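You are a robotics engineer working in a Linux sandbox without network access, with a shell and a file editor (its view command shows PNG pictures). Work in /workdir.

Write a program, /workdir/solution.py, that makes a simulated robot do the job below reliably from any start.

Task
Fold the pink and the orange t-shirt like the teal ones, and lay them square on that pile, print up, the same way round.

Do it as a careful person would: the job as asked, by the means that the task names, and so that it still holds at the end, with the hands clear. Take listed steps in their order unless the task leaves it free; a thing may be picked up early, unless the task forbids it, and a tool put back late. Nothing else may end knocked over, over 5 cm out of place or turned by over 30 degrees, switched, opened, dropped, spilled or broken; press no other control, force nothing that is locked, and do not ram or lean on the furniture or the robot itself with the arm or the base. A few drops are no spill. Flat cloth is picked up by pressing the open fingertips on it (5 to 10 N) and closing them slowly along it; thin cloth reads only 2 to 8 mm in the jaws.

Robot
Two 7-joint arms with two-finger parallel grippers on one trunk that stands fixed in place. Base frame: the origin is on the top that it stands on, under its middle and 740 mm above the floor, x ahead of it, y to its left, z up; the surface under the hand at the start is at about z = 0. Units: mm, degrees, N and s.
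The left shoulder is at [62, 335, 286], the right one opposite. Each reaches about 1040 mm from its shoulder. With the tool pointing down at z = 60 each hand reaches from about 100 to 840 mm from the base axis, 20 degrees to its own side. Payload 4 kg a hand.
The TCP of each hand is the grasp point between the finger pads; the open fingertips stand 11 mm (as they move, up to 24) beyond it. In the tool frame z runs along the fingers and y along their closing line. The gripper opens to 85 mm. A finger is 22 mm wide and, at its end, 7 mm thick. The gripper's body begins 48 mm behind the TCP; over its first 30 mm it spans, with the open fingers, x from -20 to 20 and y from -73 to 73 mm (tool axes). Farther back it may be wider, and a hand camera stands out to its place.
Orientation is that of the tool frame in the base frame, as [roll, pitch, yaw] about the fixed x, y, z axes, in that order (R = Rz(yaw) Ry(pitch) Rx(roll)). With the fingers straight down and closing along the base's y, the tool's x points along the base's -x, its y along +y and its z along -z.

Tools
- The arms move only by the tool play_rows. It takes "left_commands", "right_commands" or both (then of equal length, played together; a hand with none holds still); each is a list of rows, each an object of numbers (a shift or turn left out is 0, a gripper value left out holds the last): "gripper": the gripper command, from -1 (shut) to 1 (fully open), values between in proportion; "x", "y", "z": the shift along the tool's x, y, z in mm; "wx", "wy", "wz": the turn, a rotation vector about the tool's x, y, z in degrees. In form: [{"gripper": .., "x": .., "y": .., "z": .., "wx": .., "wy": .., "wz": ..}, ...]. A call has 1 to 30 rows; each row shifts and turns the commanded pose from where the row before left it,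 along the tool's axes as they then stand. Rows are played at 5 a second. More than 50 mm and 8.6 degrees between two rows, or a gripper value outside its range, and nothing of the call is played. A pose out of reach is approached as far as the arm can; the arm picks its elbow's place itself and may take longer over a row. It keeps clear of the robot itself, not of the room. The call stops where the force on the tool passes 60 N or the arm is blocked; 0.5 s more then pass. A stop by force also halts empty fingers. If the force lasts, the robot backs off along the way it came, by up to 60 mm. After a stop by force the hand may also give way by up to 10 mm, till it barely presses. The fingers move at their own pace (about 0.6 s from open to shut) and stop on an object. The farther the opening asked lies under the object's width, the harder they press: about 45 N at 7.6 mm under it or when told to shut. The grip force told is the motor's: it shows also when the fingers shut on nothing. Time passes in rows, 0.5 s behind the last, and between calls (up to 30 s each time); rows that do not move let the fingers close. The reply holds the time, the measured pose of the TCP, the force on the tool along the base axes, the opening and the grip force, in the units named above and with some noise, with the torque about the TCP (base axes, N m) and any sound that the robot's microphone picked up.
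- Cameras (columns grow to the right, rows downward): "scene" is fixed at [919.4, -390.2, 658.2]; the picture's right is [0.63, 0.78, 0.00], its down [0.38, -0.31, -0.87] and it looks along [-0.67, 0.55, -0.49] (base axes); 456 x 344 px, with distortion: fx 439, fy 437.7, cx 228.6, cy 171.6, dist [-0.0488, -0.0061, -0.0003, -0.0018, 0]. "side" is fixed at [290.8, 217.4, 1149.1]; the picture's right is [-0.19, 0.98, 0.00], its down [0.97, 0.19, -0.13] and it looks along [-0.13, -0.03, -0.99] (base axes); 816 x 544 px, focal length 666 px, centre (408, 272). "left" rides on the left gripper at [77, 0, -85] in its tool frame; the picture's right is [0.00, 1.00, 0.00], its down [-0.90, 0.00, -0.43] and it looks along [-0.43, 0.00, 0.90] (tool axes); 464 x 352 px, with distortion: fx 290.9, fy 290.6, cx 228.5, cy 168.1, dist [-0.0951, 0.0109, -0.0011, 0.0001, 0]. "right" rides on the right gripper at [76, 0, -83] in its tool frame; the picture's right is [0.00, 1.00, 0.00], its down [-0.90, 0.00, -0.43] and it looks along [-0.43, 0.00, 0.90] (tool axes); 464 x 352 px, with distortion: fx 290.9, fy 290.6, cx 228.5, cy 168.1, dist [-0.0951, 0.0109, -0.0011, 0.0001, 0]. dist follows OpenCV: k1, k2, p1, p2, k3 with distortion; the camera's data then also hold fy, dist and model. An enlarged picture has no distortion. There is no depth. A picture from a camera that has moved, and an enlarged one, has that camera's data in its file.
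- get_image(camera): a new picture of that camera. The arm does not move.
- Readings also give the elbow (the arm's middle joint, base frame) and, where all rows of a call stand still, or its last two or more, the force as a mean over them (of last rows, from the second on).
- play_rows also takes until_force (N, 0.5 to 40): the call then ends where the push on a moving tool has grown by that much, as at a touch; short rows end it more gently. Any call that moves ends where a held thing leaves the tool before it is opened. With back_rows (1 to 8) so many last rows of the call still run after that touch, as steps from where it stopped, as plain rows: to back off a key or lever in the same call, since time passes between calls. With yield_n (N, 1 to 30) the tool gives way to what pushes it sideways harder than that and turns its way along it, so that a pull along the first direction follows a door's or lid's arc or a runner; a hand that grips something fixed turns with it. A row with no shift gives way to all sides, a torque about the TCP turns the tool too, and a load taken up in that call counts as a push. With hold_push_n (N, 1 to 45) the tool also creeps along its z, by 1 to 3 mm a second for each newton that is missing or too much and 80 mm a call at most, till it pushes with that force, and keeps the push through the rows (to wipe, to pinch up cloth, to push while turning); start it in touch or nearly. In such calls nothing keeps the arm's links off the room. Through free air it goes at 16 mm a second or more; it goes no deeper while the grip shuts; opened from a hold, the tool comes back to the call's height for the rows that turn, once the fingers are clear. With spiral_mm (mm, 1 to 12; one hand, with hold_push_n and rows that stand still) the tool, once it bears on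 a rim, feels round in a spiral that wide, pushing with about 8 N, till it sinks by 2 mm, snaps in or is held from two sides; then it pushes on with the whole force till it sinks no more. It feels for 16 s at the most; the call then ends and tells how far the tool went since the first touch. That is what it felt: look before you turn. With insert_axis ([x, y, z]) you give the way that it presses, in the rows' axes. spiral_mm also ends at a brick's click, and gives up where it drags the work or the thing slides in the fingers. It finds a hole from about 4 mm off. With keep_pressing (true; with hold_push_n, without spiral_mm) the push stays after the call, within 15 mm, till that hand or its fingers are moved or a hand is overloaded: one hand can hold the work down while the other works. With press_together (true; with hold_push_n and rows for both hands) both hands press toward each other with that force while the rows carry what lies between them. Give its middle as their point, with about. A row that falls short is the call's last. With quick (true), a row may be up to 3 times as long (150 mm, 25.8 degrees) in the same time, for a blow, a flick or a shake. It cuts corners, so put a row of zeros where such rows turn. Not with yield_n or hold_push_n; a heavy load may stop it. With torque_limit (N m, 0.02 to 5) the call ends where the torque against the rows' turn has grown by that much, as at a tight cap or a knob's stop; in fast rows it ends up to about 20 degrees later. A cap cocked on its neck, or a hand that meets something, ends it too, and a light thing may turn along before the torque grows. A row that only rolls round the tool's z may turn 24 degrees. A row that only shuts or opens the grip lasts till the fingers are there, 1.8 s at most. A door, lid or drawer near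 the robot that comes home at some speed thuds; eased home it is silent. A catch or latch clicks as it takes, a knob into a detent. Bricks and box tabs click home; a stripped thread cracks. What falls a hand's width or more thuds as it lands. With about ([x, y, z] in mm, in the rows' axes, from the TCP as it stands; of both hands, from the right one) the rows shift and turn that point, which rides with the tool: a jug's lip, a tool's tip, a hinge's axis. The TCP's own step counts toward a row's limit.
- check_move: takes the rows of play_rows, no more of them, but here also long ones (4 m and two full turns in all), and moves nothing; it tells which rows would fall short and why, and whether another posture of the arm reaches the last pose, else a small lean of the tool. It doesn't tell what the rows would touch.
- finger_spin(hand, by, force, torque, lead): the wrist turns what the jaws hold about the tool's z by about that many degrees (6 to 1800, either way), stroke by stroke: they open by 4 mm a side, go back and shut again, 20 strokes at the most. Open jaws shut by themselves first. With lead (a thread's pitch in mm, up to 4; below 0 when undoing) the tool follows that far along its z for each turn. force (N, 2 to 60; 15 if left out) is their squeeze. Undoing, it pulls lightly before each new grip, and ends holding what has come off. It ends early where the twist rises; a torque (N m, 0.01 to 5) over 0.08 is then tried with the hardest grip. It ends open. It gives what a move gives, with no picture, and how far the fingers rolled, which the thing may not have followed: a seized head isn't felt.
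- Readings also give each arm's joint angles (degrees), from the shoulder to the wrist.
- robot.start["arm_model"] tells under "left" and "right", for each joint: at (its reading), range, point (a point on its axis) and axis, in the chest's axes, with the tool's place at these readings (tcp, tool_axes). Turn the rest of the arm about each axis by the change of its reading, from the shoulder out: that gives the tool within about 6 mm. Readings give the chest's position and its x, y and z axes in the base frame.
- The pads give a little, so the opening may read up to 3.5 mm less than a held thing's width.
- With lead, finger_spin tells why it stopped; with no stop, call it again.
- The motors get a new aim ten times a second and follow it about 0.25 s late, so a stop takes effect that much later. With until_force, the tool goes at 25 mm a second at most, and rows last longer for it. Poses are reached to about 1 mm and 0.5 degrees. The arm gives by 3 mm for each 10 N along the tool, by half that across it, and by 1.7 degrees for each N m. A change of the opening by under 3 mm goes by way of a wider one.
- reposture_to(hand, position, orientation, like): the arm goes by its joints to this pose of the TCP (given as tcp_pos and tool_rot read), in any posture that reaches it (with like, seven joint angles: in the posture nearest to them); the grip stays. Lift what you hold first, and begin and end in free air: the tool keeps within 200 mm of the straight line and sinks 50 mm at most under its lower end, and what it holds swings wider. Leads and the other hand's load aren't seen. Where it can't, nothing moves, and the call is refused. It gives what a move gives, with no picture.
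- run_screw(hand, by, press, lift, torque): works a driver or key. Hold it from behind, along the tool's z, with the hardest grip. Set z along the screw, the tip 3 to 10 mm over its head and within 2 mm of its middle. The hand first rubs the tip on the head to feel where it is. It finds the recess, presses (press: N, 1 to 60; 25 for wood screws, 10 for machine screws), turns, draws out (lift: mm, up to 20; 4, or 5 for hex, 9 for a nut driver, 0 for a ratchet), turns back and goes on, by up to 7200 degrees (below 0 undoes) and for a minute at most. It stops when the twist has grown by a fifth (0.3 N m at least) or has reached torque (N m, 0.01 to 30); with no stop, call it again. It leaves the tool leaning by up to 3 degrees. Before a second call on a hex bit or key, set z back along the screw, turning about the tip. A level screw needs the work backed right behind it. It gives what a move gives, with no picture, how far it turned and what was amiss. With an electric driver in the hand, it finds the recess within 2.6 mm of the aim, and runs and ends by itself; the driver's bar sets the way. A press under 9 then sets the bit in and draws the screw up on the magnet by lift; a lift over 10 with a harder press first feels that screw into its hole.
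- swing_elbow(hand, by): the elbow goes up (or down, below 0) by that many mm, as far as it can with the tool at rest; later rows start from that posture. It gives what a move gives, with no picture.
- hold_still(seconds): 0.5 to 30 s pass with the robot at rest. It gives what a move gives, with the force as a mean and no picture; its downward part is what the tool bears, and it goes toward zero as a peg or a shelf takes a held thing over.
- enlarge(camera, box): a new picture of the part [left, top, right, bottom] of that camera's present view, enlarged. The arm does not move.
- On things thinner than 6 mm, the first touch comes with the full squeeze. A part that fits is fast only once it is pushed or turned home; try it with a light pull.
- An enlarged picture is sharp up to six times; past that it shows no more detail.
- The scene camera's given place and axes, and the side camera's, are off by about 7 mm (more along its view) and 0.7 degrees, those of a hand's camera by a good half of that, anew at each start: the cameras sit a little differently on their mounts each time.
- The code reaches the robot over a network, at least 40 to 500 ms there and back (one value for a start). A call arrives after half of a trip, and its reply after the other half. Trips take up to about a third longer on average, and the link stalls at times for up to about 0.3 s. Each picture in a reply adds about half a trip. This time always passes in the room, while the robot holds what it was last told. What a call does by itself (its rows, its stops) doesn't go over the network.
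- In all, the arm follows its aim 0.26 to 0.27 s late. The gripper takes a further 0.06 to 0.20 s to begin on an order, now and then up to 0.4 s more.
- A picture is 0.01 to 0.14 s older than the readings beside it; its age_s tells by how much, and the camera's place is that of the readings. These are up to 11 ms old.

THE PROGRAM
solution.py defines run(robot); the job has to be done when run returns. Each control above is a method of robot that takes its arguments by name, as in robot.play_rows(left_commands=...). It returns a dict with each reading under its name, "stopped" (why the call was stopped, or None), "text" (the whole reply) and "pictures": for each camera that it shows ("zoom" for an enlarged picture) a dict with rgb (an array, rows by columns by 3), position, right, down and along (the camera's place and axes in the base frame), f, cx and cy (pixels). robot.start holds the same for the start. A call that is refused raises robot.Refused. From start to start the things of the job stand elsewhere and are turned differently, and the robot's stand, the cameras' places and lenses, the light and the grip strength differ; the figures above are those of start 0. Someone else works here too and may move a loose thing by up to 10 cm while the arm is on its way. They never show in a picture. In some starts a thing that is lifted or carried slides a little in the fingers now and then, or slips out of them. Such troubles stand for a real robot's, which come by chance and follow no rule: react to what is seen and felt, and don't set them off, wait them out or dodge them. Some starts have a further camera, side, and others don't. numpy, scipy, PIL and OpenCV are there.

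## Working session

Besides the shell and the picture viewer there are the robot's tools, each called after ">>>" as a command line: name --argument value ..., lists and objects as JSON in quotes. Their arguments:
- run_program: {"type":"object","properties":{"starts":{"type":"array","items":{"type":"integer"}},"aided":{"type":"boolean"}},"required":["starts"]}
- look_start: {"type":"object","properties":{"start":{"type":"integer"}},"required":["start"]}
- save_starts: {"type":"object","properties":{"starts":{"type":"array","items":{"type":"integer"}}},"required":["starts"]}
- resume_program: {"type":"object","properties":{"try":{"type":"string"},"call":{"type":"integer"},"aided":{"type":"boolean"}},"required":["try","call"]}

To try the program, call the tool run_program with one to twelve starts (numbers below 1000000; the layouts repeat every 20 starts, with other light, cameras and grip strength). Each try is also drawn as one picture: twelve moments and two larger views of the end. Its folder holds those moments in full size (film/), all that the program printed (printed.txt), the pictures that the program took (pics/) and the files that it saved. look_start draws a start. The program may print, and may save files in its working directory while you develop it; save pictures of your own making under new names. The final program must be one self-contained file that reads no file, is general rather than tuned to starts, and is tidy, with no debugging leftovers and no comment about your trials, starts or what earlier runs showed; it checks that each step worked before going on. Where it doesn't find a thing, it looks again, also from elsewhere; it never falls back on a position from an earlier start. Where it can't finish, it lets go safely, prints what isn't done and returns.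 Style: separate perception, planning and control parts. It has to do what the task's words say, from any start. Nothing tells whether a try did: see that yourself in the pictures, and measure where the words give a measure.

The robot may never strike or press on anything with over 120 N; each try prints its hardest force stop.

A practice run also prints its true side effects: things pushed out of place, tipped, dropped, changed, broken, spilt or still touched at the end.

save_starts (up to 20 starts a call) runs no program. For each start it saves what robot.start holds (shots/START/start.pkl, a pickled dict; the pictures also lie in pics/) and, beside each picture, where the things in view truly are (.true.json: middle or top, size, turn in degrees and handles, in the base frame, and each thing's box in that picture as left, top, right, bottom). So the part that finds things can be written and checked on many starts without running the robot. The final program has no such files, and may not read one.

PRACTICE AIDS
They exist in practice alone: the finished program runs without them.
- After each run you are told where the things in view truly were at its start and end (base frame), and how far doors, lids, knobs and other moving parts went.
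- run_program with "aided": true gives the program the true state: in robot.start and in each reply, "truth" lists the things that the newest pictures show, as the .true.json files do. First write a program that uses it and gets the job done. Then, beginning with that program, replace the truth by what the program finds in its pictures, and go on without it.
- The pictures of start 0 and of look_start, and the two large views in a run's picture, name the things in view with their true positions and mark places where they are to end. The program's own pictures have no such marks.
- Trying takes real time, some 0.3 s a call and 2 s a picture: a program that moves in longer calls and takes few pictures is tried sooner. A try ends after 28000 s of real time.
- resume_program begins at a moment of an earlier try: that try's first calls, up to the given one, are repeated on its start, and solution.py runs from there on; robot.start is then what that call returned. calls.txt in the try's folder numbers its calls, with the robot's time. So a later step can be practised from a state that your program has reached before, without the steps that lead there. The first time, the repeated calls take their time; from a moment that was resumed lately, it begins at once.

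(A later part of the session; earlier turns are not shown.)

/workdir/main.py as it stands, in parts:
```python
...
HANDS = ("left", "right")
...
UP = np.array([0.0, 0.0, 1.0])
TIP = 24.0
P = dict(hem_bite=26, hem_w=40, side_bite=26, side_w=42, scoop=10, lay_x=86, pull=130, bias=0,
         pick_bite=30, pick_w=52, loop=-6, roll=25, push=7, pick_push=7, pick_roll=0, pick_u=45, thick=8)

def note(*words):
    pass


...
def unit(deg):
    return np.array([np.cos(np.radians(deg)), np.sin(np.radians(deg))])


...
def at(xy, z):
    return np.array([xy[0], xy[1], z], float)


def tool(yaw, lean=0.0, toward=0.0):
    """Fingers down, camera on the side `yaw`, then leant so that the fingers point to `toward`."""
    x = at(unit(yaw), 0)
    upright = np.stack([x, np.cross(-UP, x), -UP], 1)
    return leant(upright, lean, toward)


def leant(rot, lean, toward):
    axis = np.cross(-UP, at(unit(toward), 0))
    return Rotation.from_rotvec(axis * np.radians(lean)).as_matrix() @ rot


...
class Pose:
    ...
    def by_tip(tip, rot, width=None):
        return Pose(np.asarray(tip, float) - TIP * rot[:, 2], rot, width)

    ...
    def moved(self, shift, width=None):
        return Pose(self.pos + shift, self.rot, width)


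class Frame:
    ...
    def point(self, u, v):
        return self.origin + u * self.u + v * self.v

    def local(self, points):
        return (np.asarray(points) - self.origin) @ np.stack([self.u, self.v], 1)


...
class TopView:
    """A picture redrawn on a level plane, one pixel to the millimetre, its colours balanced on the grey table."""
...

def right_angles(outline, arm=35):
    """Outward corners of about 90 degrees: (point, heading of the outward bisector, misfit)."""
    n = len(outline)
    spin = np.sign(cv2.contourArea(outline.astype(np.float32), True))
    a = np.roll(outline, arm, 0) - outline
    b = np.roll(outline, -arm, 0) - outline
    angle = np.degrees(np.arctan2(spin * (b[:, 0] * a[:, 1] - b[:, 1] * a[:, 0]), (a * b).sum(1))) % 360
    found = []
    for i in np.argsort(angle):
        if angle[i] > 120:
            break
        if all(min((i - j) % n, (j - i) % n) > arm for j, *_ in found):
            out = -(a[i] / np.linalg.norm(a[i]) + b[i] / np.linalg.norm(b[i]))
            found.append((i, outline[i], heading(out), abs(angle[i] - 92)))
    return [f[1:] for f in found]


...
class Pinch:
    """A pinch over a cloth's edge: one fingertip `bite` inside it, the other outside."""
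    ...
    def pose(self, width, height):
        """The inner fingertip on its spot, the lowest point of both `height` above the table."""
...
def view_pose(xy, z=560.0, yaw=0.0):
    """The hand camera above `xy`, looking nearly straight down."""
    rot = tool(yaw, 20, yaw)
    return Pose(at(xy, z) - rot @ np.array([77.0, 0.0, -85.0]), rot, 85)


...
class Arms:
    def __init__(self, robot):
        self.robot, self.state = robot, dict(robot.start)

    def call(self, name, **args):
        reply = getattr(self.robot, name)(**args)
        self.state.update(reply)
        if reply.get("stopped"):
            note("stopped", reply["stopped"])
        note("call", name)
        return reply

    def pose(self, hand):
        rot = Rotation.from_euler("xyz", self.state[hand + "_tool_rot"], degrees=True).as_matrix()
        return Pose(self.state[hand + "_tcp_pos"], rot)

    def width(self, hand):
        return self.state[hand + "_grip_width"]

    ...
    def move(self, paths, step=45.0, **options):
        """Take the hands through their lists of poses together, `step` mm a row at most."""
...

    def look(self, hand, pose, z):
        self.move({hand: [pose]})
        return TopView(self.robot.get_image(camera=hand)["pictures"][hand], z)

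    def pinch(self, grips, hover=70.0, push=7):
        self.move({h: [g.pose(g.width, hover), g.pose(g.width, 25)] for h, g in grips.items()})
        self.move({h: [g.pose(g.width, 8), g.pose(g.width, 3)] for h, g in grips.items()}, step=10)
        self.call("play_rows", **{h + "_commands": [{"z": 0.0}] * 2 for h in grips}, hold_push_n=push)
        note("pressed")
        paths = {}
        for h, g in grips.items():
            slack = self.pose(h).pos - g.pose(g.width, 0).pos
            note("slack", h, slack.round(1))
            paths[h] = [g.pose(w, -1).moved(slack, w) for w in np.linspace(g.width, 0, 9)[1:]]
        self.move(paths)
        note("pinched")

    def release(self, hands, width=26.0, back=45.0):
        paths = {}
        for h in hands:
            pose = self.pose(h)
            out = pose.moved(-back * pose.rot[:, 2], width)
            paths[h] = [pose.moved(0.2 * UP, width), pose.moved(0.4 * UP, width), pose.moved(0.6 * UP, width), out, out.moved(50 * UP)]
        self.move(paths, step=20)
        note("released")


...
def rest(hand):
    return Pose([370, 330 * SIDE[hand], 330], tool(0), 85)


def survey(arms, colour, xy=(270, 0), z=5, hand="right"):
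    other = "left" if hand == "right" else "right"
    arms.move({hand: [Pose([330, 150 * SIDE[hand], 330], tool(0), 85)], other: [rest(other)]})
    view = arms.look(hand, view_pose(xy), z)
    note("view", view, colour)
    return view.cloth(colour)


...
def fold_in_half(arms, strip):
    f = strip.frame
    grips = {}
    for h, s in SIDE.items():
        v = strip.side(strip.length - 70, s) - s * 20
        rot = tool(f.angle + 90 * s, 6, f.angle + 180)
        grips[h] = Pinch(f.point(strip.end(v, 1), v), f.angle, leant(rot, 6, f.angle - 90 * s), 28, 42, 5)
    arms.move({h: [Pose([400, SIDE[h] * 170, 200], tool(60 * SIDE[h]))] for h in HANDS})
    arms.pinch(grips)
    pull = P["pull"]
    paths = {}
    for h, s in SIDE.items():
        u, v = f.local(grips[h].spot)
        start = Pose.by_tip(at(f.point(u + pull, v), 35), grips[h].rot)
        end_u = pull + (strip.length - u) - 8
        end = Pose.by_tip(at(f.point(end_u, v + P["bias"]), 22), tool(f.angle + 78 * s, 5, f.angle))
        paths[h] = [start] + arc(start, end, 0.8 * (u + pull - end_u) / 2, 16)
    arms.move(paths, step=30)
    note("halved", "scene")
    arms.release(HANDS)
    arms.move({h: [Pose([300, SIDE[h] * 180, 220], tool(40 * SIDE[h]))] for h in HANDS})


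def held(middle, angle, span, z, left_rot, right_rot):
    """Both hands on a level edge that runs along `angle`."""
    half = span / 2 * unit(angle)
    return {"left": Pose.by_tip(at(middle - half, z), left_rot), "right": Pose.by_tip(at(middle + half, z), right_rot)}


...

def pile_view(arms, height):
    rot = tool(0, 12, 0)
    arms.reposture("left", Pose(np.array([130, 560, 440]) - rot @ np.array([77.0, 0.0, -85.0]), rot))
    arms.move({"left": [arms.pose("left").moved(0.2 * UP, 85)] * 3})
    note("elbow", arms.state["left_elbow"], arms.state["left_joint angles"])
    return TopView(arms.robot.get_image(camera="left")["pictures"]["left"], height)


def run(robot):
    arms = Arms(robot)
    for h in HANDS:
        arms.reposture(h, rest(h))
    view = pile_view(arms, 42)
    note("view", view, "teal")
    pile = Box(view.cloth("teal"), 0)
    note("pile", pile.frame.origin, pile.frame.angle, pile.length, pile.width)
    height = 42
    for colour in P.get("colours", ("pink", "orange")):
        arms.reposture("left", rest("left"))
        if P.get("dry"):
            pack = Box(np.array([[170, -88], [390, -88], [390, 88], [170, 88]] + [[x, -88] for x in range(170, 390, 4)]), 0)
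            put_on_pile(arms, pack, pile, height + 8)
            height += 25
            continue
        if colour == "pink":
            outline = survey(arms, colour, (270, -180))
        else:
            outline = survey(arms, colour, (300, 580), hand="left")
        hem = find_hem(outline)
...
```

View /workdir/v/m.png

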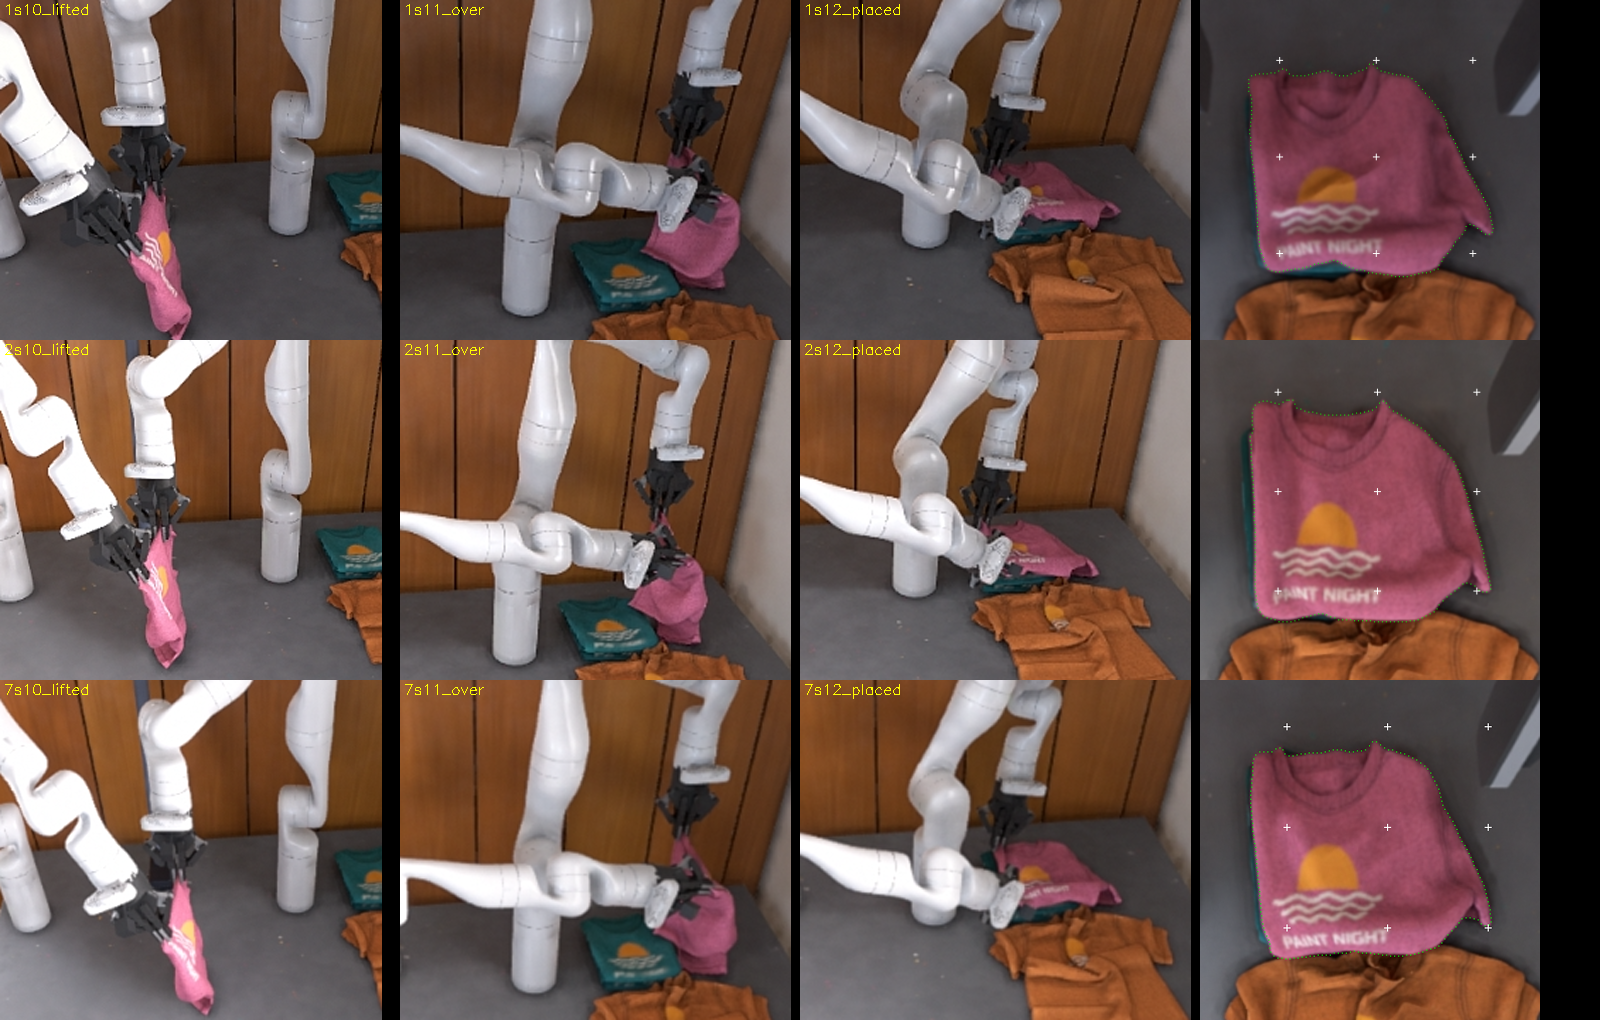

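```bash
cd /workdir && cp main.py main_v2.py && python3 - <<'EOF'
s=open('main.py').read()
s=s.replace('''P = dict(hem_bite=26, hem_w=40, side_bite=26, side_w=42, scoop=10, lay_x=86, pull=130, bias=0,
         pick_bite=30, pick_w=52, loop=-6, roll=25, push=7, pick_push=7, pick_roll=0, pick_u=45, thick=8)''','''P = dict(hem_bite=24, hem_w=38, side_bite=28, side_w=44, scoop=10, lay_x=84, pull=130, bias=0,
         pick_bite=32, pick_w=54, loop=-9, roll=22, push=7, pick_push=7, thick=8, tilt=37, slack=45, neck_bite=28, neck_w=42, short=8)''')
s=s.replace('''f.angle - 90 * s), 28, 42, 5)''','''f.angle - 90 * s), P["neck_bite"], P["neck_w"], 5)''').replace("(strip.length - u) - 8",'(strip.length - u) - P["short"]')
# calibration
s=s.replace('''def right_angles(''','''def shift_between(first, second, half=110, search=25):
    """How far what lies under the camera appears moved in the second view."""
    row, col = (first.eye[:2] - first.CORNER).astype(int)
    wide = half + search
    patch = first.balanced[row - half:row + half, col - half:col + half]
    score = cv2.matchTemplate(second.balanced[row - wide:row + wide, col - wide:col + wide], patch, cv2.TM_CCOEFF_NORMED)
    note("match", score.max())
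    return np.array(np.unravel_index(score.argmax(), score.shape)) - search if score.max() > 0.6 else np.zeros(2)


def right_angles(''')
s=s.replace('''        self.robot, self.state = robot, dict(robot.start)
''','''        self.robot, self.state = robot, dict(robot.start)
        self.camera_error = {}
''')
a=s.index('    def look(self'); b=s.index('    def pinch(self')
s=s[:a]+'''    def picture(self, hand):
        pic = dict(self.robot.get_image(camera=hand)["pictures"][hand])
        pic["position"] = np.asarray(pic["position"]) - self.pose(hand).rot @ self.camera_error.get(hand, np.zeros(3))
        return pic

    def look(self, hand, pose, z):
        self.move({hand: [pose]})
        return TopView(self.picture(hand), z)

    def calibrate(self, hand, xy):
        """Two views from one place, a quarter turn apart, show how the camera sits askew on its mount."""
        turned, straight = view_pose(xy, yaw=90.0), view_pose(xy)
        first = self.look(hand, turned, 10)
        shift = shift_between(first, self.look(hand, straight, 10))
        error = np.linalg.solve([[1, 1], [-1, 1]], shift)
        self.camera_error[hand] = straight.rot.T @ at(error, 0)
        note("camera", hand, error)

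'''+s[b:]
a=s.index('    def pinch(self'); b=s.index('    def release(')
s=s[:a]+'''    def close_on(self, grips, hover, push):
        self.move({h: [g.pose(g.width, hover), g.pose(g.width, 25)] for h, g in grips.items()})
        self.move({h: [g.pose(g.width, 8), g.pose(g.width, 3)] for h, g in grips.items()}, step=10)
        self.call("play_rows", **{h + "_commands": [{"z": 0.0}] * 2 for h in grips}, hold_push_n=push)
        note("pressed")
        paths = {}
        for h, g in grips.items():
            slack = self.pose(h).pos - g.pose(g.width, 0).pos
            note("slack", h, slack.round(1))
            paths[h] = [g.pose(w, -1).moved(slack, w) for w in np.linspace(g.width, 0, 9)[1:]]
        self.move(paths)
        note("pinched")

    def pinch(self, grips, hover=70.0, push=7):
        for _ in range(3):
            self.close_on(grips, hover, push)
            grips = {h: g for h, g in grips.items() if self.width(h) < 1.4}
            if not grips:
                return
            self.move({h: [self.pose(h).moved(3 * UP, 12), self.pose(h).moved(20 * UP, 20)] for h in grips})
            for g in grips.values():
                g.spot, g.width = g.spot - 8 * unit(g.outward), g.width + 10
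            hover = 35

'''+s[b:]
s=s.replace('''    view = arms.look(hand, view_pose(xy), z)
''','''    if hand not in arms.camera_error:
        arms.calibrate(hand, xy)
    view = arms.look(hand, view_pose(xy), z)
''')
a=s.index('def held('); b=s.index('def pile_view(')
s=s[:a]+'''def held(middle, angle, span, z, lean=0.0):
    """Both hands at the ends of a folded shirt whose middle line runs along `angle`."""
    half = span / 2 * unit(angle)
    return {"left": Pose.by_tip(at(middle - half, z), tool(angle + 90, P["scoop"] + lean, angle)),
            "right": Pose.by_tip(at(middle + half, z), leant(tool(angle + 90, P["tilt"], angle + 90), P["scoop"] + 6 + lean, angle + 180))}


def through(*stations):
    return {h: [station[h] for station in stations] for h in HANDS}


def put_on_pile(arms, pack, pile, height):
    f, g = pack.frame, pile.frame
    ends = pack.points[abs(pack.points[:, 1]) < 11, 0]
    rots = held(f.origin, f.angle, 0, 0)
    grips = {"left": Pinch(f.point(ends.min(), 0), f.angle + 180, rots["left"].rot, P["pick_bite"], P["pick_w"], P["thick"]),
             "right": Pinch(f.point(ends.max(), 0), f.angle, leant(tool(f.angle + 90, P.get("pick_tilt", P["tilt"]), f.angle + 90), P["scoop"], f.angle + 180), P["pick_bite"], P["pick_w"], P["thick"])}
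    arms.move({"left": [Pose([230, 80, 220], tool(80))], "right": [Pose([430, -150, 220], tool(80, 25, 100))]})
    if not P.get("dry"):
        arms.pinch(grips, hover=80, push=P["pick_push"])
    span = np.linalg.norm(grips["left"].spot - grips["right"].spot)
    middle = np.mean([grip.spot for grip in grips.values()], 0)
    target = g.point(*f.local(middle))
    near = span - P["slack"]
    sag = np.sqrt(span ** 2 - near ** 2) / 2
    top = height + sag + 95
    arms.move(through(held(middle, f.angle, (span + near) / 2, 25 + 0.7 * sag), held(middle + [20, 0], f.angle, near, 25 + sag + 40, 4),
                      held(middle + [50, 20], f.angle - 5, near, top, 6)), step=22)
    note("lifted", "scene")
    arms.move(through(held(np.array([390, 200]), -20, near, top, 6), held(np.array([350, 420]), -30, near, top, 6),
                      held(g.point(170, 10), g.angle - 15, near, top, 6), held(target, g.angle, near, top, 6)), step=35)
    note("over", "scene")
    arms.move(through(held(target, g.angle, near, height + sag + 25, 6), held(target, g.angle, (span + near) / 2, height + 0.7 * sag + 12, 6),
                      held(target, g.angle, span, height + 16, 4)), step=14)
    note("placed", "scene")
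    arms.release(HANDS, 28)
    arms.move({"right": [Pose([330, 330, 220], tool(70, 35, 90)), Pose([400, 50, 280], tool(40, 10, 90)), rest("right")]})


'''+s[b:]
s=s.replace('TopView(arms.robot.get_image(camera="left")["pictures"]["left"], height)','TopView(arms.picture("left"), height)')
s=s.replace('''    view = pile_view(arms, 42)
''','''    arms.calibrate("left", (300, 560))
    view = pile_view(arms, 42)
''')
open('main.py','w').write(s)
EOF
cat > var.py <<'EOF'
VAR={0:dict(dry=True,trace=True),12:dict(dry=True,trace=True,colours=['pink']),3:dict(dry=True,colours=['pink'],slack=80)}
EOF
cat main.py devtail.py var.py > solution.py; python3 -c "import solution"
```

```text
(no output)
```

>>> run_program --starts '[0,12,3]'

```text
start 0: the program crashed; ended at 39 s after 10 calls; force stops 0; side effects: none; picture: runs/012_start0/film.png
truly, at the start (base frame, mm): pink t-shirt middle [233.0, -104.0, 9.0]; orange t-shirt middle [260.0, 602.0, 9.0]
truly, at the end (base frame, mm): pink t-shirt middle [233.0, -104.0, 9.0]; orange t-shirt middle [260.0, 602.0, 9.0]
VAR 0 {'dry': True, 'trace': True}
Traceback (most recent call last):
  File "solution.py", line 598, in run
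    print('VAR',k,VAR.get(k)); (ENTRY if 'ENTRY' in globals() else _run)(robot)
                               ~~~~~~~~~~~~~~~~~~~~~~~~~~~~~~~~~~~~~~~~~^^^^^^^
  File "solution.py", line 538, in run
    put_on_pile(arms, pack, pile, height + 8)
    ~~~~~~~~~~~^^^^^^^^^^^^^^^^^^^^^^^^^^^^^^
  File "solution.py", line 492, in put_on_pile
    grips = {"left": Pinch(f.point(ends.min(), 0), f.angle + 180, rots["left"].rot, P["pick_bite"], P["pick_w"], P["thick"]),
                                   ~~~~~~~~^^
ValueError: zero-size array to reduction operation minimum which has no identity

start 12: the program crashed; ended at 37 s after 10 calls; force stops 0; side effects: none; picture: runs/012_start12/film.png
truly, at the start (base frame, mm): pink t-shirt middle [247.0, -192.0, 9.0]; orange t-shirt middle [259.0, 552.0, 9.0]
truly, at the end (base frame, mm): pink t-shirt middle [247.0, -192.0, 9.0]; orange t-shirt middle [259.0, 552.0, 9.0]
VAR 12 {'dry': True, 'trace': True, 'colours': ['pink']}
Traceback (most recent call last):
  File "solution.py", line 598, in run
    print('VAR',k,VAR.get(k)); (ENTRY if 'ENTRY' in globals() else _run)(robot)
                               ~~~~~~~~~~~~~~~~~~~~~~~~~~~~~~~~~~~~~~~~~^^^^^^^
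  File "solution.py", line 538, in run
    put_on_pile(arms, pack, pile, height + 8)
    ~~~~~~~~~~~^^^^^^^^^^^^^^^^^^^^^^^^^^^^^^
  File "solution.py", line 492, in put_on_pile
    grips = {"left": Pinch(f.point(ends.min(), 0), f.angle + 180, rots["left"].rot, P["pick_bite"], P["pick_w"], P["thick"]),
                                   ~~~~~~~~^^
ValueError: zero-size array to reduction operation minimum which has no identity

start 3: the program crashed; ended at 38 s after 10 calls; force stops 0; side effects: none; picture: runs/012_start3/film.png
truly, at the start (base frame, mm): pink t-shirt middle [263.0, -210.0, 9.0]; orange t-shirt middle [260.0, 602.0, 9.0]
truly, at the end (base frame, mm): pink t-shirt middle [263.0, -210.0, 9.0]; orange t-shirt middle [260.0, 602.0, 9.0]
VAR 3 {'dry': True, 'colours': ['pink'], 'slack': 80}
Traceback (most recent call last):
  File "solution.py", line 598, in run
    print('VAR',k,VAR.get(k)); (ENTRY if 'ENTRY' in globals() else _run)(robot)
                               ~~~~~~~~~~~~~~~~~~~~~~~~~~~~~~~~~~~~~~~~~^^^^^^^
  File "solution.py", line 538, in run
    put_on_pile(arms, pack, pile, height + 8)
    ~~~~~~~~~~~^^^^^^^^^^^^^^^^^^^^^^^^^^^^^^
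  File "solution.py", line 492, in put_on_pile
    grips = {"left": Pinch(f.point(ends.min(), 0), f.angle + 180, rots["left"].rot, P["pick_bite"], P["pick_w"], P["thick"]),
                                   ~~~~~~~~^^
ValueError: zero-size array to reduction operation minimum which has no identity
```

```bash
cd /workdir && for s in 0 12 3; do grep -vE "^[0-9]+s/" runs/012_start$s/log.txt | cut -c1-200 | head -27; done
```

```text
VAR 0 {'dry': True, 'trace': True}
      9 reposture_to |l [370, 330, 330] e[65, 338, 706] q[-3, 0, -3, 102, 0, 78, 0] |r [372, -53, 344] e[153, -274, 690] q[34, 15, -10, 82, 3, 83, 136]
      16 reposture_to |l [370, 330, 330] e[65, 338, 706] q[-3, 0, -3, 102, 0, 78, 0] |r [370, -330, 330] e[62, -336, 703] q[-6, 0, -6, 102, 0, 78, 1]
      20 play_rows |l [299, 517, 454] e[3, 319, 700] q[-19, -8, 0, 90, 19, 91, -70] |r [370, -330, 330] e[62, -334, 706] q[-6, 0, -6, 102, 0, 78, 1]
      24 play_rows |l [258, 560, 454] e[-76, 351, 682] q[6, -20, 48, 92, 1, 86, 43] |r [370, -330, 330] e[62, -334, 706] q[-6, 0, -6, 102, 0, 78, 1]
   match 1.0
   camera left [6. 2.]
      30 reposture_to |l [72, 560, 341] e[77, 256, 699] q[-108, -10, -4, 110, -13, 83, 106] |r [370, -330, 330] e[62, -334, 706] q[-6, 0, -6, 102, 0, 78, 1]
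      32 play_rows |l [72, 560, 341] e[77, 256, 699] q[-108, -10, -4, 110, -13, 83, 106] |r [370, -330, 330] e[62, -334, 706] q[-6, 0, -6, 102, 0, 78, 1]
   elbow [76.6, 256.0, 698.7] [-108.2, -10.0, -3.9, 110.4, -12.6, 82.9, 106.2]
   pile [ 17.3 545.8] 1.8 215.9 178.9
      39 reposture_to |l [370, 330, 330] e[62, 336, 705] q[-34, 1, -34, 101, 1, 78, 0] |r [370, -330, 330] e[62, -334, 706] q[-6, 0, -6, 102, 0, 78, 1]
VAR 12 {'dry': True, 'trace': True, 'colours': ['pink']}
      8 reposture_to |l [370, 330, 330] e[66, 336, 707] q[-23, 1, -23, 101, 0, 78, 0] |r [424, -177, 326] e[176, -362, 690] q[-12, 17, -46, 88, 12, 80, 145]
      16 reposture_to |l [370, 330, 330] e[66, 336, 707] q[-23, 1, -23, 101, 0, 78, 0] |r [370, -330, 330] e[65, -339, 708] q[-16, 1, -16, 102, 0, 78, 0]
      20 play_rows |l [298, 516, 453] e[8, 295, 704] q[-39, -8, -16, 90, 16, 90, -66] |r [370, -330, 330] e[61, -339, 708] q[-16, 1, -16, 102, 0, 78, 0]
      23 play_rows |l [259, 560, 455] e[-18, 303, 697] q[-24, -12, 33, 91, -10, 88, 56] |r [370, -330, 330] e[65, -337, 708] q[-16, 1, -16, 102, 0, 78, 0]
   match 1.0
   camera left [0.5 0.5]
      28 reposture_to |l [73, 560, 341] e[78, 259, 701] q[-110, -10, -6, 110, -12, 83, 106] |r [370, -330, 330] e[61, -336, 707] q[-16, 1, -16, 102, 0, 78, 0]
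      30 play_rows |l [73, 560, 341] e[78, 259, 701] q[-110, -10, -6, 110, -12, 83, 106] |r [370, -330, 330] e[61, -336, 707] q[-16, 1, -16, 102, 0, 78, 0]
   elbow [78.0, 258.8, 701.4] [-109.8, -9.8, -5.7, 110.1, -12.5, 83.0, 106.3]
   pile [ 17. 499.] 1.2 222.3 189.0
      37 reposture_to |l [370, 330, 330] e[66, 341, 704] q[-35, 2, -35, 101, 1, 78, -1] |r [370, -330, 330] e[61, -336, 707] q[-16, 1, -16, 102, 0, 78, 0]
VAR 3 {'dry': True, 'colours': ['pink'], 'slack': 80}
   match 1.0
   camera left [-0.5 -1.5]
   elbow [78.3, 257.4, 699.7] [-108.1, -10.1, -4.0, 110.4, -12.5, 82.6, 106.3]
   pile [ 19.5 546.7] 1.3 213.2 176.3
```

```bash
cd /workdir && sed -i 's/\[170, 88\]\] + \[\[x, -88\] for x in range(170, 390, 4)\]/[170, 88], [170, 0], [390, 0]]/' main.py && cat main.py devtail.py var.py > solution.py
```

```text
(no output)
```

>>> run_program --starts '[0,12,3]'

```text
start 0: the program ran to its end; ended at 92 s after 29 calls; force stops 0; side effects: none; picture: runs/013_start0/film.png
truly, at the start (base frame, mm): pink t-shirt middle [233.0, -104.0, 9.0]; orange t-shirt middle [260.0, 602.0, 9.0]
truly, at the end (base frame, mm): pink t-shirt middle [233.0, -104.0, 9.0]; orange t-shirt middle [260.0, 602.0, 9.0]; folded teal t-shirt middle [9.0, 545.0, 31.0], turned 91.0 degrees; folded teal t-shirt middle [10.0, 553.0, 10.0], turned 89.0 degrees
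VAR 0 {'dry': True, 'trace': True}

start 12: the program ran to its end; ended at 67 s after 19 calls; force stops 0; side effects: none; picture: runs/013_start12/film.png
truly, at the start (base frame, mm): pink t-shirt middle [247.0, -192.0, 9.0]; orange t-shirt middle [259.0, 552.0, 9.0]
truly, at the end (base frame, mm): pink t-shirt middle [247.0, -192.0, 9.0]; orange t-shirt middle [259.0, 552.0, 9.0]; folded teal t-shirt middle [9.0, 495.0, 31.0], turned 91.0 degrees; folded teal t-shirt middle [9.0, 503.0, 10.0], turned 89.0 degrees
VAR 12 {'dry': True, 'trace': True, 'colours': ['pink']}

start 3: the program ran to its end; ended at 71 s after 19 calls; force stops 0; side effects: none; picture: runs/013_start3/film.png
truly, at the start (base frame, mm): pink t-shirt middle [263.0, -210.0, 9.0]; orange t-shirt middle [260.0, 602.0, 9.0]
truly, at the end (base frame, mm): pink t-shirt middle [263.0, -210.0, 9.0]; orange t-shirt middle [260.0, 602.0, 9.0]; folded teal t-shirt middle [9.0, 545.0, 31.0], turned 91.0 degrees; folded teal t-shirt middle [10.0, 553.0, 10.0], turned 89.0 degrees
VAR 3 {'dry': True, 'colours': ['pink'], 'slack': 80}
```

```bash
cd /workdir && for s in 0 12 3; do grep -vE "^[0-9]+s/" runs/013_start$s/log.txt | cut -c1-200 | sed -n '/pile /,$p' | head -16; done
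```

```text
   pile [ 18. 546.] 1.2 216.3 179.1
      39 reposture_to |l [370, 330, 330] e[62, 339, 708] q[-34, 1, -35, 101, 1, 77, 0] |r [370, -330, 330] e[62, -336, 703] q[-6, 0, -6, 102, 0, 78, 1]
      42 play_rows |l [229, 79, 221] e[119, 317, 703] q[18, 9, -42, 117, 7, 57, -144] |r [431, -151, 220] e[208, -355, 680] q[-7, 21, -18, 105, -22, 57, 82]
      47 play_rows |l [269, 26, 224] e[73, 269, 700] q[86, 8, 21, 117, 14, 47, -159] |r [390, 0, 217] e[273, -339, 648] q[-1, 31, -28, 104, -36, 53, 78]
   stopped stopped in row 19 (left hand): the arm was blocked (upper arm on something outside); the commanded pose is now the measured one
      52 play_rows |l [211, 522, 224] e[-181, 554, 550] q[41, -52, 60, 130, 38, 70, -67] |r [311, 468, 218] e[218, -20, 524] q[64, 56, -3, 49, -27, 42, 12]
   MISS left 256 [-44. 545. 223.] [41.3, -52.2, 60.2, 130.3, 37.7, 69.7, -66.8]
   MISS right 239 [ 81. 533. 218.] [64.2, 55.5, -2.8, 48.8, -27.1, 41.5, 11.6]
   stopped stopped in row 3 (left hand): the arm was blocked (upper arm on something outside); the commanded pose is now the measured one
      55 play_rows |l [207, 519, 218] e[-180, 547, 550] q[41, -52, 60, 132, 38, 69, -67] |r [294, 472, 211] e[212, -17, 520] q[65, 56, -4, 49, -27, 41, 13]
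   MISS left 302 [-66. 544.  89.] [40.7, -51.8, 60.5, 131.7, 38.2, 68.7, -66.8]
   MISS right 237 [103. 533.  84.] [64.9, 56.0, -3.9, 49.1, -26.9, 41.1, 12.6]
      58 play_rows |l [196, 523, 312] e[-189, 520, 565] q[36, -49, 49, 118, 28, 84, -62] |r [296, 444, 295] e[205, -48, 567] q[64, 49, -3, 48, -25, 49, 9]
      63 play_rows |l [196, 523, 311] e[-189, 520, 565] q[36, -49, 49, 118, 28, 84, -62] |r [368, -331, 326] e[64, -334, 707] q[28, 0, 28, 104, 0, 77, 1]
      67 reposture_to |l [370, 330, 330] e[63, 337, 706] q[-9, 1, -9, 101, 0, 78, 0] |r [368, -330, 325] e[66, -337, 706] q[28, 0, 28, 104, 0, 77, 1]
      70 play_rows |l [230, 80, 219] e[105, 309, 705] q[35, 7, -23, 118, 4, 56, -140] |r [433, -150, 221] e[200, -289, 682] q[19, 20, 15, 106, -34, 63, 94]
   pile [ 17.  498.4] 1.2 222.3 188.1
      37 reposture_to |l [370, 330, 330] e[62, 343, 709] q[-37, 2, -38, 101, 1, 78, 0] |r [370, -330, 330] e[61, -336, 707] q[-16, 1, -16, 102, 0, 78, 0]
      40 play_rows |l [232, 80, 218] e[123, 317, 702] q[19, 9, -42, 117, 8, 57, -144] |r [431, -151, 219] e[211, -375, 674] q[-14, 23, -29, 105, -18, 55, 78]
      44 play_rows |l [270, 26, 223] e[72, 262, 702] q[86, 9, 21, 117, 15, 48, -159] |r [390, 0, 217] e[283, -365, 638] q[-7, 33, -38, 104, -30, 49, 72]
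   stopped stopped in row 24 (left hand): the arm was blocked; the commanded pose is now the measured one
      53 play_rows |l [30, 509, 222] e[-168, 247, 633] q[-22, -36, 65, 132, 18, 65, -10] |r [156, 487, 221] e[179, -11, 530] q[70, 55, -12, 51, -22, 42, 14]
   MISS left 76 [-45. 497. 223.] [-21.9, -35.5, 65.2, 132.3, 18.1, 65.4, -9.8]
   MISS right 76 [ 80. 485. 218.] [70.2, 54.9, -11.8, 50.7, -21.5, 41.7, 14.5]
   stopped stopped in row 8 (left hand): the arm was blocked (upper arm on something outside); the commanded pose is now the measured one
      56 play_rows |l [-26, 500, 174] e[-171, 241, 625] q[-24, -37, 80, 135, 26, 59, -4] |r [100, 485, 167] e[172, 4, 513] q[72, 58, -15, 56, -22, 35, 19]
   MISS left 94 [-67. 497.  89.] [-23.8, -36.8, 80.1, 135.3, 26.3, 59.3, -3.6]
   MISS right 83 [102. 486.  84.] [72.1, 57.6, -15.3, 56.1, -21.5, 34.9, 19.1]
      61 play_rows |l [-38, 502, 268] e[-53, 217, 673] q[-47, -23, 65, 122, 8, 75, 18] |r [114, 457, 250] e[175, -34, 561] q[70, 49, -15, 57, -21, 42, 16]
      67 play_rows |l [-38, 502, 268] e[-56, 220, 676] q[-47, -23, 66, 122, 8, 75, 18] |r [371, -329, 332] e[64, -335, 707] q[24, 0, 24, 102, 0, 78, 1]
   pile [ 19.5 545.7] 1.2 213.3 176.2
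   stopped stopped in row 20 (left hand): the arm was blocked (hand on the other arm); the commanded pose is now the measured one
   MISS left 218 [-25. 545. 236.] [31.0, -44.3, 64.0, 127.4, 30.6, 66.3, -52.3]
   MISS right 210 [ 65. 532. 231.] [68.5, 57.6, -0.3, 41.8, -27.4, 46.0, 9.0]
```

```bash
cd /workdir && python3 - <<'EOF'
s=open('main.py').read()
a=s.index('    arms.move(through(held(np.array([390, 200])'); b=s.index('    note("over", "scene")')
s=s[:a]+'''    route = [held(np.array(xy), angle, near, top, 6) for xy, angle in P["route"]] + [held(g.point(*P["gate"]), g.angle - 25, near, top, 6), held(target, g.angle, near, top, 6)]
    for i, station in enumerate(route):
        arms.move(through(station), step=P["step"])
        if i in P["swing"]:
            arms.call("swing_elbow", hand="left", by=200)
'''+s[b:]
s=s.replace('neck_w=42, short=8)','neck_w=42, short=8,\n         route=[((430, 170), -40), ((430, 400), -60), ((330, 570), -50)], gate=(140, 70), swing=(), step=35)')
open('main.py','w').write(s)
EOF
cat > var.py <<'EOF'
d=dict(dry=True,trace=True,colours=['pink'],pics=False)
VAR={0:dict(d),
1:dict(d,swing=(0,1,2,3)),
2:dict(d,step=20),
3:dict(d,route=[((480, 150), -30), ((500, 380), -50), ((380, 580), -50)],gate=(170,100)),
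4:dict(d,route=[((390, 200), -20), ((350, 420), -30)],gate=(170,10),swing=(0,1,2)),
12:dict(d,swing=(1,3)),
}
EOF
cat main.py devtail.py var.py > solution.py
```

```text
(no output)
```

>>> run_program --starts '[0,1,2,3,4,12]'

```text
start 0: the program ran to its end; ended at 73 s after 20 calls; force stops 0; side effects: none; picture: runs/014_start0/film.png
truly, at the start (base frame, mm): pink t-shirt middle [233.0, -104.0, 9.0]; orange t-shirt middle [260.0, 602.0, 9.0]
truly, at the end (base frame, mm): pink t-shirt middle [233.0, -104.0, 9.0]; orange t-shirt middle [260.0, 602.0, 9.0]; folded teal t-shirt middle [9.0, 545.0, 31.0], turned 91.0 degrees; folded teal t-shirt middle [10.0, 553.0, 10.0], turned 89.0 degrees
VAR 0 {'dry': True, 'trace': True, 'colours': ['pink'], 'pics': False}

start 1: the program ran to its end; ended at 74 s after 24 calls; force stops 0; side effects: none; picture: runs/014_start1/film.png
truly, at the start (base frame, mm): pink t-shirt middle [267.0, -198.0, 9.0]; orange t-shirt middle [259.0, 602.0, 9.0]
truly, at the end (base frame, mm): pink t-shirt middle [267.0, -198.0, 9.0]; orange t-shirt middle [259.0, 602.0, 9.0]; folded teal t-shirt middle [9.0, 545.0, 31.0], turned 91.0 degrees; folded teal t-shirt middle [9.0, 553.0, 10.0], turned 89.0 degrees
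VAR 1 {'dry': True, 'trace': True, 'colours': ['pink'], 'pics': False, 'swing': (0, 1, 2, 3)}

start 2: the program ran to its end; ended at 75 s after 20 calls; force stops 0; side effects: none; picture: runs/014_start2/film.png
truly, at the start (base frame, mm): pink t-shirt middle [249.0, -172.0, 9.0]; orange t-shirt middle [259.0, 602.0, 9.0]
truly, at the end (base frame, mm): pink t-shirt middle [249.0, -172.0, 9.0]; orange t-shirt middle [259.0, 602.0, 9.0]; folded teal t-shirt middle [9.0, 545.0, 31.0], turned 91.0 degrees; folded teal t-shirt middle [9.0, 553.0, 10.0], turned 89.0 degrees
VAR 2 {'dry': True, 'trace': True, 'colours': ['pink'], 'pics': False, 'step': 20}

start 3: the program ran to its end; ended at 70 s after 20 calls; force stops 0; side effects: none; picture: runs/014_start3/film.png
truly, at the start (base frame, mm): pink t-shirt middle [263.0, -210.0, 9.0]; orange t-shirt middle [260.0, 602.0, 9.0]
truly, at the end (base frame, mm): pink t-shirt middle [263.0, -210.0, 9.0]; orange t-shirt middle [260.0, 602.0, 9.0]; folded teal t-shirt middle [9.0, 545.0, 31.0], turned 91.0 degrees; folded teal t-shirt middle [10.0, 553.0, 10.0], turned 89.0 degrees
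VAR 3 {'dry': True, 'trace': True, 'colours': ['pink'], 'pics': False, 'route': [((480, 150), -30), ((500, 380), -50), ((380, 580), -50)], 'gate': (170, 100)}

start 4: the program ran to its end; ended at 76 s after 22 calls; force stops 0; side effects: none; picture: runs/014_start4/film.png
truly, at the start (base frame, mm): pink t-shirt middle [272.0, -194.0, 9.0]; orange t-shirt middle [260.0, 602.0, 9.0]
truly, at the end (base frame, mm): pink t-shirt middle [272.0, -194.0, 9.0]; orange t-shirt middle [260.0, 602.0, 9.0]; folded teal t-shirt middle [9.0, 545.0, 31.0], turned 91.0 degrees; folded teal t-shirt middle [10.0, 553.0, 10.0], turned 89.0 degrees
VAR 4 {'dry': True, 'trace': True, 'colours': ['pink'], 'pics': False, 'route': [((390, 200), -20), ((350, 420), -30)], 'gate': (170, 10), 'swing': (0, 1, 2)}

start 12: the program ran to its end; ended at 71 s after 22 calls; force stops 0; side effects: none; picture: runs/014_start12/film.png
truly, at the start (base frame, mm): pink t-shirt middle [247.0, -192.0, 9.0]; orange t-shirt middle [259.0, 552.0, 9.0]
truly, at the end (base frame, mm): pink t-shirt middle [247.0, -192.0, 9.0]; orange t-shirt middle [259.0, 552.0, 9.0]; folded teal t-shirt middle [9.0, 495.0, 31.0], turned 91.0 degrees; folded teal t-shirt middle [9.0, 503.0, 10.0], turned 89.0 degrees
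VAR 12 {'dry': True, 'trace': True, 'colours': ['pink'], 'pics': False, 'swing': (1, 3)}
```

```bash
cd /workdir && for s in 0 1 2 3 4 12; do echo == $s; sed -n '/lifted/,/released/p' runs/014_start$s/log.txt | grep -vE "^[0-9]+s/" | sed 's/play_rows//' | cut -c5-170 ; done
```

```text
== 0
  49  |l [382, 212, 222] e[73, 326, 705] q[56, 1, 43, 126, -13, 40, -54] |r [469, 119, 219] e[264, -269, 649] q[18, 31, -23, 102, -46, 22, 47]
  52  |l [399, 452, 223] e[168, 339, 692] q[-1, 14, 41, 112, -28, 63, 25] |r [450, 338, 215] e[148, -44, 586] q[74, 45, 25, 75, -36, 23, -12]
  54  |l [290, 617, 224] e[195, 415, 676] q[-29, 21, 47, 106, -30, 72, 48] |r [359, 512, 220] e[133, 40, 469] q[80, 64, 33, 34, -33, 45, -28]
  58  |l [99, 645, 224] e[139, 437, 687] q[-50, 18, 59, 113, -28, 72, 56] |r [209, 579, 218] e[157, 67, 384] q[78, 76, 25, 2, -37, 61, -16]
  60  |l [-41, 543, 222] e[74, 379, 703] q[-64, 6, 74, 124, -18, 67, 56] |r [80, 536, 214] e[115, 44, 470] q[83, 64, 10, 31, -42, 55, 18]
  64  |l [-66, 545, 90] e[43, 553, 641] q[-92, 31, 57, 134, -45, 51, 93] |r [102, 533, 86] e[128, 60, 427] q[81, 70, 7, 40, -46, 43, 31]
  67  |l [-77, 544, 184] e[79, 461, 684] q[-79, 18, 71, 125, -27, 64, 74] |r [114, 505, 170] e[129, 27, 494] q[80, 60, 7, 46, -44, 46, 30]
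== 1
  46  |l [382, 210, 224] e[70, 330, 706] q[56, 0, 43, 126, -11, 40, -55] |r [469, 118, 219] e[258, -263, 655] q[20, 30, -20, 103, -48, 22, 48]
  47 swing_elbow |l [382, 210, 224] e[68, 330, 705] q[56, 0, 43, 126, -11, 40, -56] |r [468, 118, 219] e[261, -263, 652] q[20, 30, -20, 103, -48, 22, 48]
  50  |l [400, 453, 223] e[171, 339, 692] q[-2, 15, 39, 112, -28, 63, 25] |r [449, 337, 215] e[147, -50, 587] q[74, 44, 26, 76, -38, 23, -10]
  51 swing_elbow |l [400, 453, 223] e[171, 339, 692] q[-2, 15, 39, 112, -28, 63, 25] |r [449, 337, 215] e[147, -50, 587] q[74, 44, 26, 76, -38, 23, -10]
  54  |l [290, 618, 222] e[200, 412, 677] q[-28, 22, 48, 106, -30, 72, 48] |r [362, 516, 220] e[138, 48, 461] q[79, 65, 34, 32, -34, 46, -28]
  55 swing_elbow |l [290, 618, 222] e[175, 420, 681] q[-35, 20, 38, 106, -27, 70, 44] |r [362, 516, 220] e[138, 48, 461] q[79, 65, 34, 32, -34, 46, -28]
  59  |l [98, 648, 223] e[120, 438, 690] q[-57, 16, 50, 112, -26, 70, 52] |r [215, 577, 217] e[157, 66, 383] q[77, 76, 25, 1, -36, 61, -17]
ISS right 10 [208. 584. 218.] [77.2, 76.5, 24.6, 1.4, -36.0, 61.4, -16.8]
  60 swing_elbow |l [98, 648, 222] e[87, 429, 692] q[-71, 14, 31, 112, -22, 67, 46] |r [215, 577, 217] e[157, 66, 383] q[77, 76, 25, 1, -36, 61, -17]
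  62  |l [-43, 545, 226] e[55, 358, 707] q[-88, 4, 47, 123, -15, 66, 50] |r [82, 534, 219] e[116, 44, 472] q[82, 64, 9, 31, -40, 56, 18]
  65  |l [-64, 546, 88] e[11, 513, 661] q[-102, 26, 40, 134, -38, 44, 81] |r [102, 539, 82] e[130, 68, 412] q[81, 72, 6, 36, -44, 44, 30]
  68  |l [-74, 546, 181] e[46, 420, 698] q[-94, 12, 48, 125, -21, 60, 63] |r [116, 512, 166] e[129, 34, 483] q[80, 62, 8, 43, -44, 48, 29]
== 2
  51  |l [383, 210, 222] e[69, 327, 708] q[59, 1, 46, 126, -13, 39, -54] |r [468, 120, 217] e[259, -261, 652] q[21, 30, -20, 103, -50, 22, 50]
  54  |l [395, 456, 223] e[202, 304, 683] q[14, 20, 63, 113, -35, 68, 34] |r [448, 336, 218] e[143, -44, 586] q[75, 44, 27, 76, -38, 24, -10]
  57  |l [294, 616, 222] e[241, 396, 661] q[-18, 26, 63, 106, -36, 77, 55] |r [358, 512, 217] e[129, 41, 470] q[80, 64, 34, 35, -35, 44, -27]
  60  |l [95, 642, 225] e[175, 452, 671] q[-43, 23, 73, 113, -33, 76, 64] |r [206, 578, 219] e[151, 69, 385] q[78, 76, 27, 2, -38, 62, -17]
  63  |l [-49, 543, 222] e[105, 429, 694] q[-61, 14, 86, 124, -24, 71, 68] |r [75, 537, 217] e[110, 44, 470] q[83, 64, 11, 31, -42, 55, 18]
  66  |l [-70, 546, 89] e[56, 576, 630] q[-89, 35, 63, 133, -48, 55, 96] |r [100, 533, 84] e[128, 63, 426] q[81, 71, 7, 40, -46, 43, 31]
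  70  |l [-81, 548, 185] e[90, 493, 673] q[-76, 22, 77, 124, -30, 67, 79] |r [111, 504, 169] e[128, 29, 492] q[80, 60, 7, 47, -44, 46, 30]
== 3
  47  |l [427, 180, 224] e[114, 317, 705] q[21, 8, 2, 118, -5, 39, -76] |r [527, 107, 216] e[314, -272, 613] q[14, 39, -21, 87, -38, 39, 51]
  50  |l [458, 428, 223] e[170, 368, 691] q[-16, 16, 12, 108, -23, 55, 0] |r [530, 322, 219] e[254, -86, 570] q[53, 48, 6, 65, -31, 29, 4]
  53  |l [341, 627, 223] e[171, 442, 677] q[-43, 22, 20, 99, -23, 68, 33] |r [411, 523, 218] e[197, 50, 413] q[70, 72, 25, 14, -24, 53, -32]
  56  |l [250, 648, 223] e[139, 442, 686] q[-52, 18, 25, 106, -24, 67, 36] |r [352, 550, 217] e[199, 54, 382] q[71, 76, 28, 2, -32, 60, -28]
ISS left 123 [130. 676. 223.] [-52.3, 17.9, 25.3, 105.5, -23.7, 67.3, 36.4]
ISS right 130 [239. 614. 218.] [70.9, 76.4, 27.7, 1.7, -31.6, 59.6, -28.1]
  58  |l [-43, 544, 224] e[57, 368, 706] q[-83, 4, 53, 123, -16, 66, 52] |r [84, 535, 218] e[123, 41, 472] q[81, 64, 7, 31, -38, 55, 18]
  61  |l [-63, 544, 89] e[21, 519, 662] q[-99, 27, 45, 135, -40, 45, 84] |r [105, 535, 83] e[139, 63, 419] q[79, 72, 2, 38, -39, 43, 29]
  64  |l [-74, 544, 183] e[53, 422, 697] q[-89, 12, 54, 126, -21, 60, 64] |r [118, 508, 167] e[140, 34, 486] q[78, 62, 4, 44, -40, 47, 29]
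== 4
  50  |l [331, 221, 224] e[-3, 284, 702] q[-39, -10, -51, 131, -15, 40, -73] |r [445, 164, 219] e[297, -242, 623] q[22, 37, -21, 90, -39, 39, 54]
  51 swing_elbow |l [331, 221, 224] e[-3, 284, 702] q[-39, -10, -51, 131, -15, 40, -73] |r [445, 164, 218] e[296, -242, 619] q[22, 37, -21, 90, -39, 39, 54]
  54  |l [298, 450, 224] e[41, 319, 710] q[-45, -3, 0, 129, -20, 51, -3] |r [396, 375, 215] e[238, -81, 572] q[55, 47, -4, 67, -32, 32, 18]
  56 swing_elbow |l [298, 450, 224] e[41, 319, 710] q[-45, -3, 0, 129, -20, 51, -3] |r [396, 375, 215] e[238, -81, 572] q[55, 47, -4, 67, -32, 32, 18]
  59  |l [127, 587, 222] e[67, 370, 705] q[-67, 5, 27, 122, -18, 63, 38] |r [238, 527, 218] e[155, 23, 494] q[76, 60, 7, 38, -27, 43, -1]
  60 swing_elbow |l [127, 587, 222] e[67, 370, 705] q[-67, 5, 27, 122, -18, 63, 38] |r [238, 527, 218] e[155, 23, 494] q[76, 60, 7, 38, -27, 43, -1]
  62  |l [-46, 543, 225] e[51, 360, 707] q[-88, 4, 47, 123, -16, 66, 52] |r [80, 533, 217] e[138, 37, 474] q[79, 64, -4, 32, -27, 53, 15]
  66  |l [-67, 544, 88] e[6, 509, 664] q[-105, 26, 38, 134, -37, 44, 81] |r [98, 533, 85] e[156, 52, 423] q[77, 71, -8, 40, -28, 40, 25]
  70  |l [-78, 544, 181] e[45, 421, 693] q[-96, 12, 46, 125, -20, 59, 63] |r [112, 508, 168] e[158, 27, 485] q[76, 61, -6, 45, -29, 44, 24]
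== 12
  47  |l [380, 210, 225] e[72, 329, 706] q[57, 0, 44, 126, -11, 40, -56] |r [468, 119, 220] e[272, -281, 648] q[15, 32, -28, 102, -40, 20, 42]
  50  |l [395, 453, 224] e[173, 331, 690] q[3, 15, 46, 112, -29, 64, 27] |r [448, 338, 211] e[150, -48, 584] q[73, 44, 23, 76, -33, 22, -14]
  52 swing_elbow |l [395, 453, 224] e[148, 366, 694] q[-17, 13, 20, 112, -23, 60, 19] |r [448, 338, 211] e[150, -48, 584] q[73, 44, 23, 76, -33, 22, -14]
  54  |l [292, 616, 219] e[160, 428, 682] q[-41, 19, 30, 106, -25, 68, 42] |r [361, 513, 220] e[142, 39, 470] q[78, 64, 29, 32, -28, 46, -30]
  56  |l [102, 600, 224] e[85, 384, 702] q[-58, 8, 44, 120, -20, 66, 46] |r [207, 535, 221] e[126, 28, 496] q[81, 60, 14, 40, -33, 43, -3]
  57 swing_elbow |l [102, 600, 224] e[85, 384, 702] q[-58, 8, 44, 120, -20, 66, 46] |r [207, 535, 221] e[126, 28, 496] q[81, 60, 14, 40, -33, 43, -3]
  60  |l [-44, 498, 222] e[23, 288, 704] q[-58, -8, 76, 128, -4, 64, 44] |r [84, 484, 217] e[129, 4, 532] q[79, 54, 0, 52, -37, 45, 25]
  62  |l [-44, 495, 172] e[-24, 302, 696] q[-26, -13, 108, 134, 0, 53, 42] |r [78, 484, 161] e[138, 14, 514] q[78, 57, -3, 56, -38, 38, 30]
ISS left 85 [-66. 497.  89.] [-25.5, -12.8, 108.5, 134.3, 0.2, 52.6, 42.0]
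ISS right 81 [103. 486.  84.] [78.2, 57.1, -3.0, 56.5, -38.4, 38.0, 29.6]
  65  |l [-47, 496, 179] e[-36, 282, 691] q[-32, -16, 99, 133, 4, 54, 36] |r [80, 483, 165] e[136, 11, 519] q[78, 57, -3, 57, -38, 38, 30]
ISS left 87 [-57. 495. 265.] [-31.5, -16.0, 99.0, 133.3, 4.0, 54.2, 35.7]
ISS right 84 [ 93. 458. 244.] [78.0, 56.6, -3.0, 56.8, -38.3, 38.2, 29.6]
```

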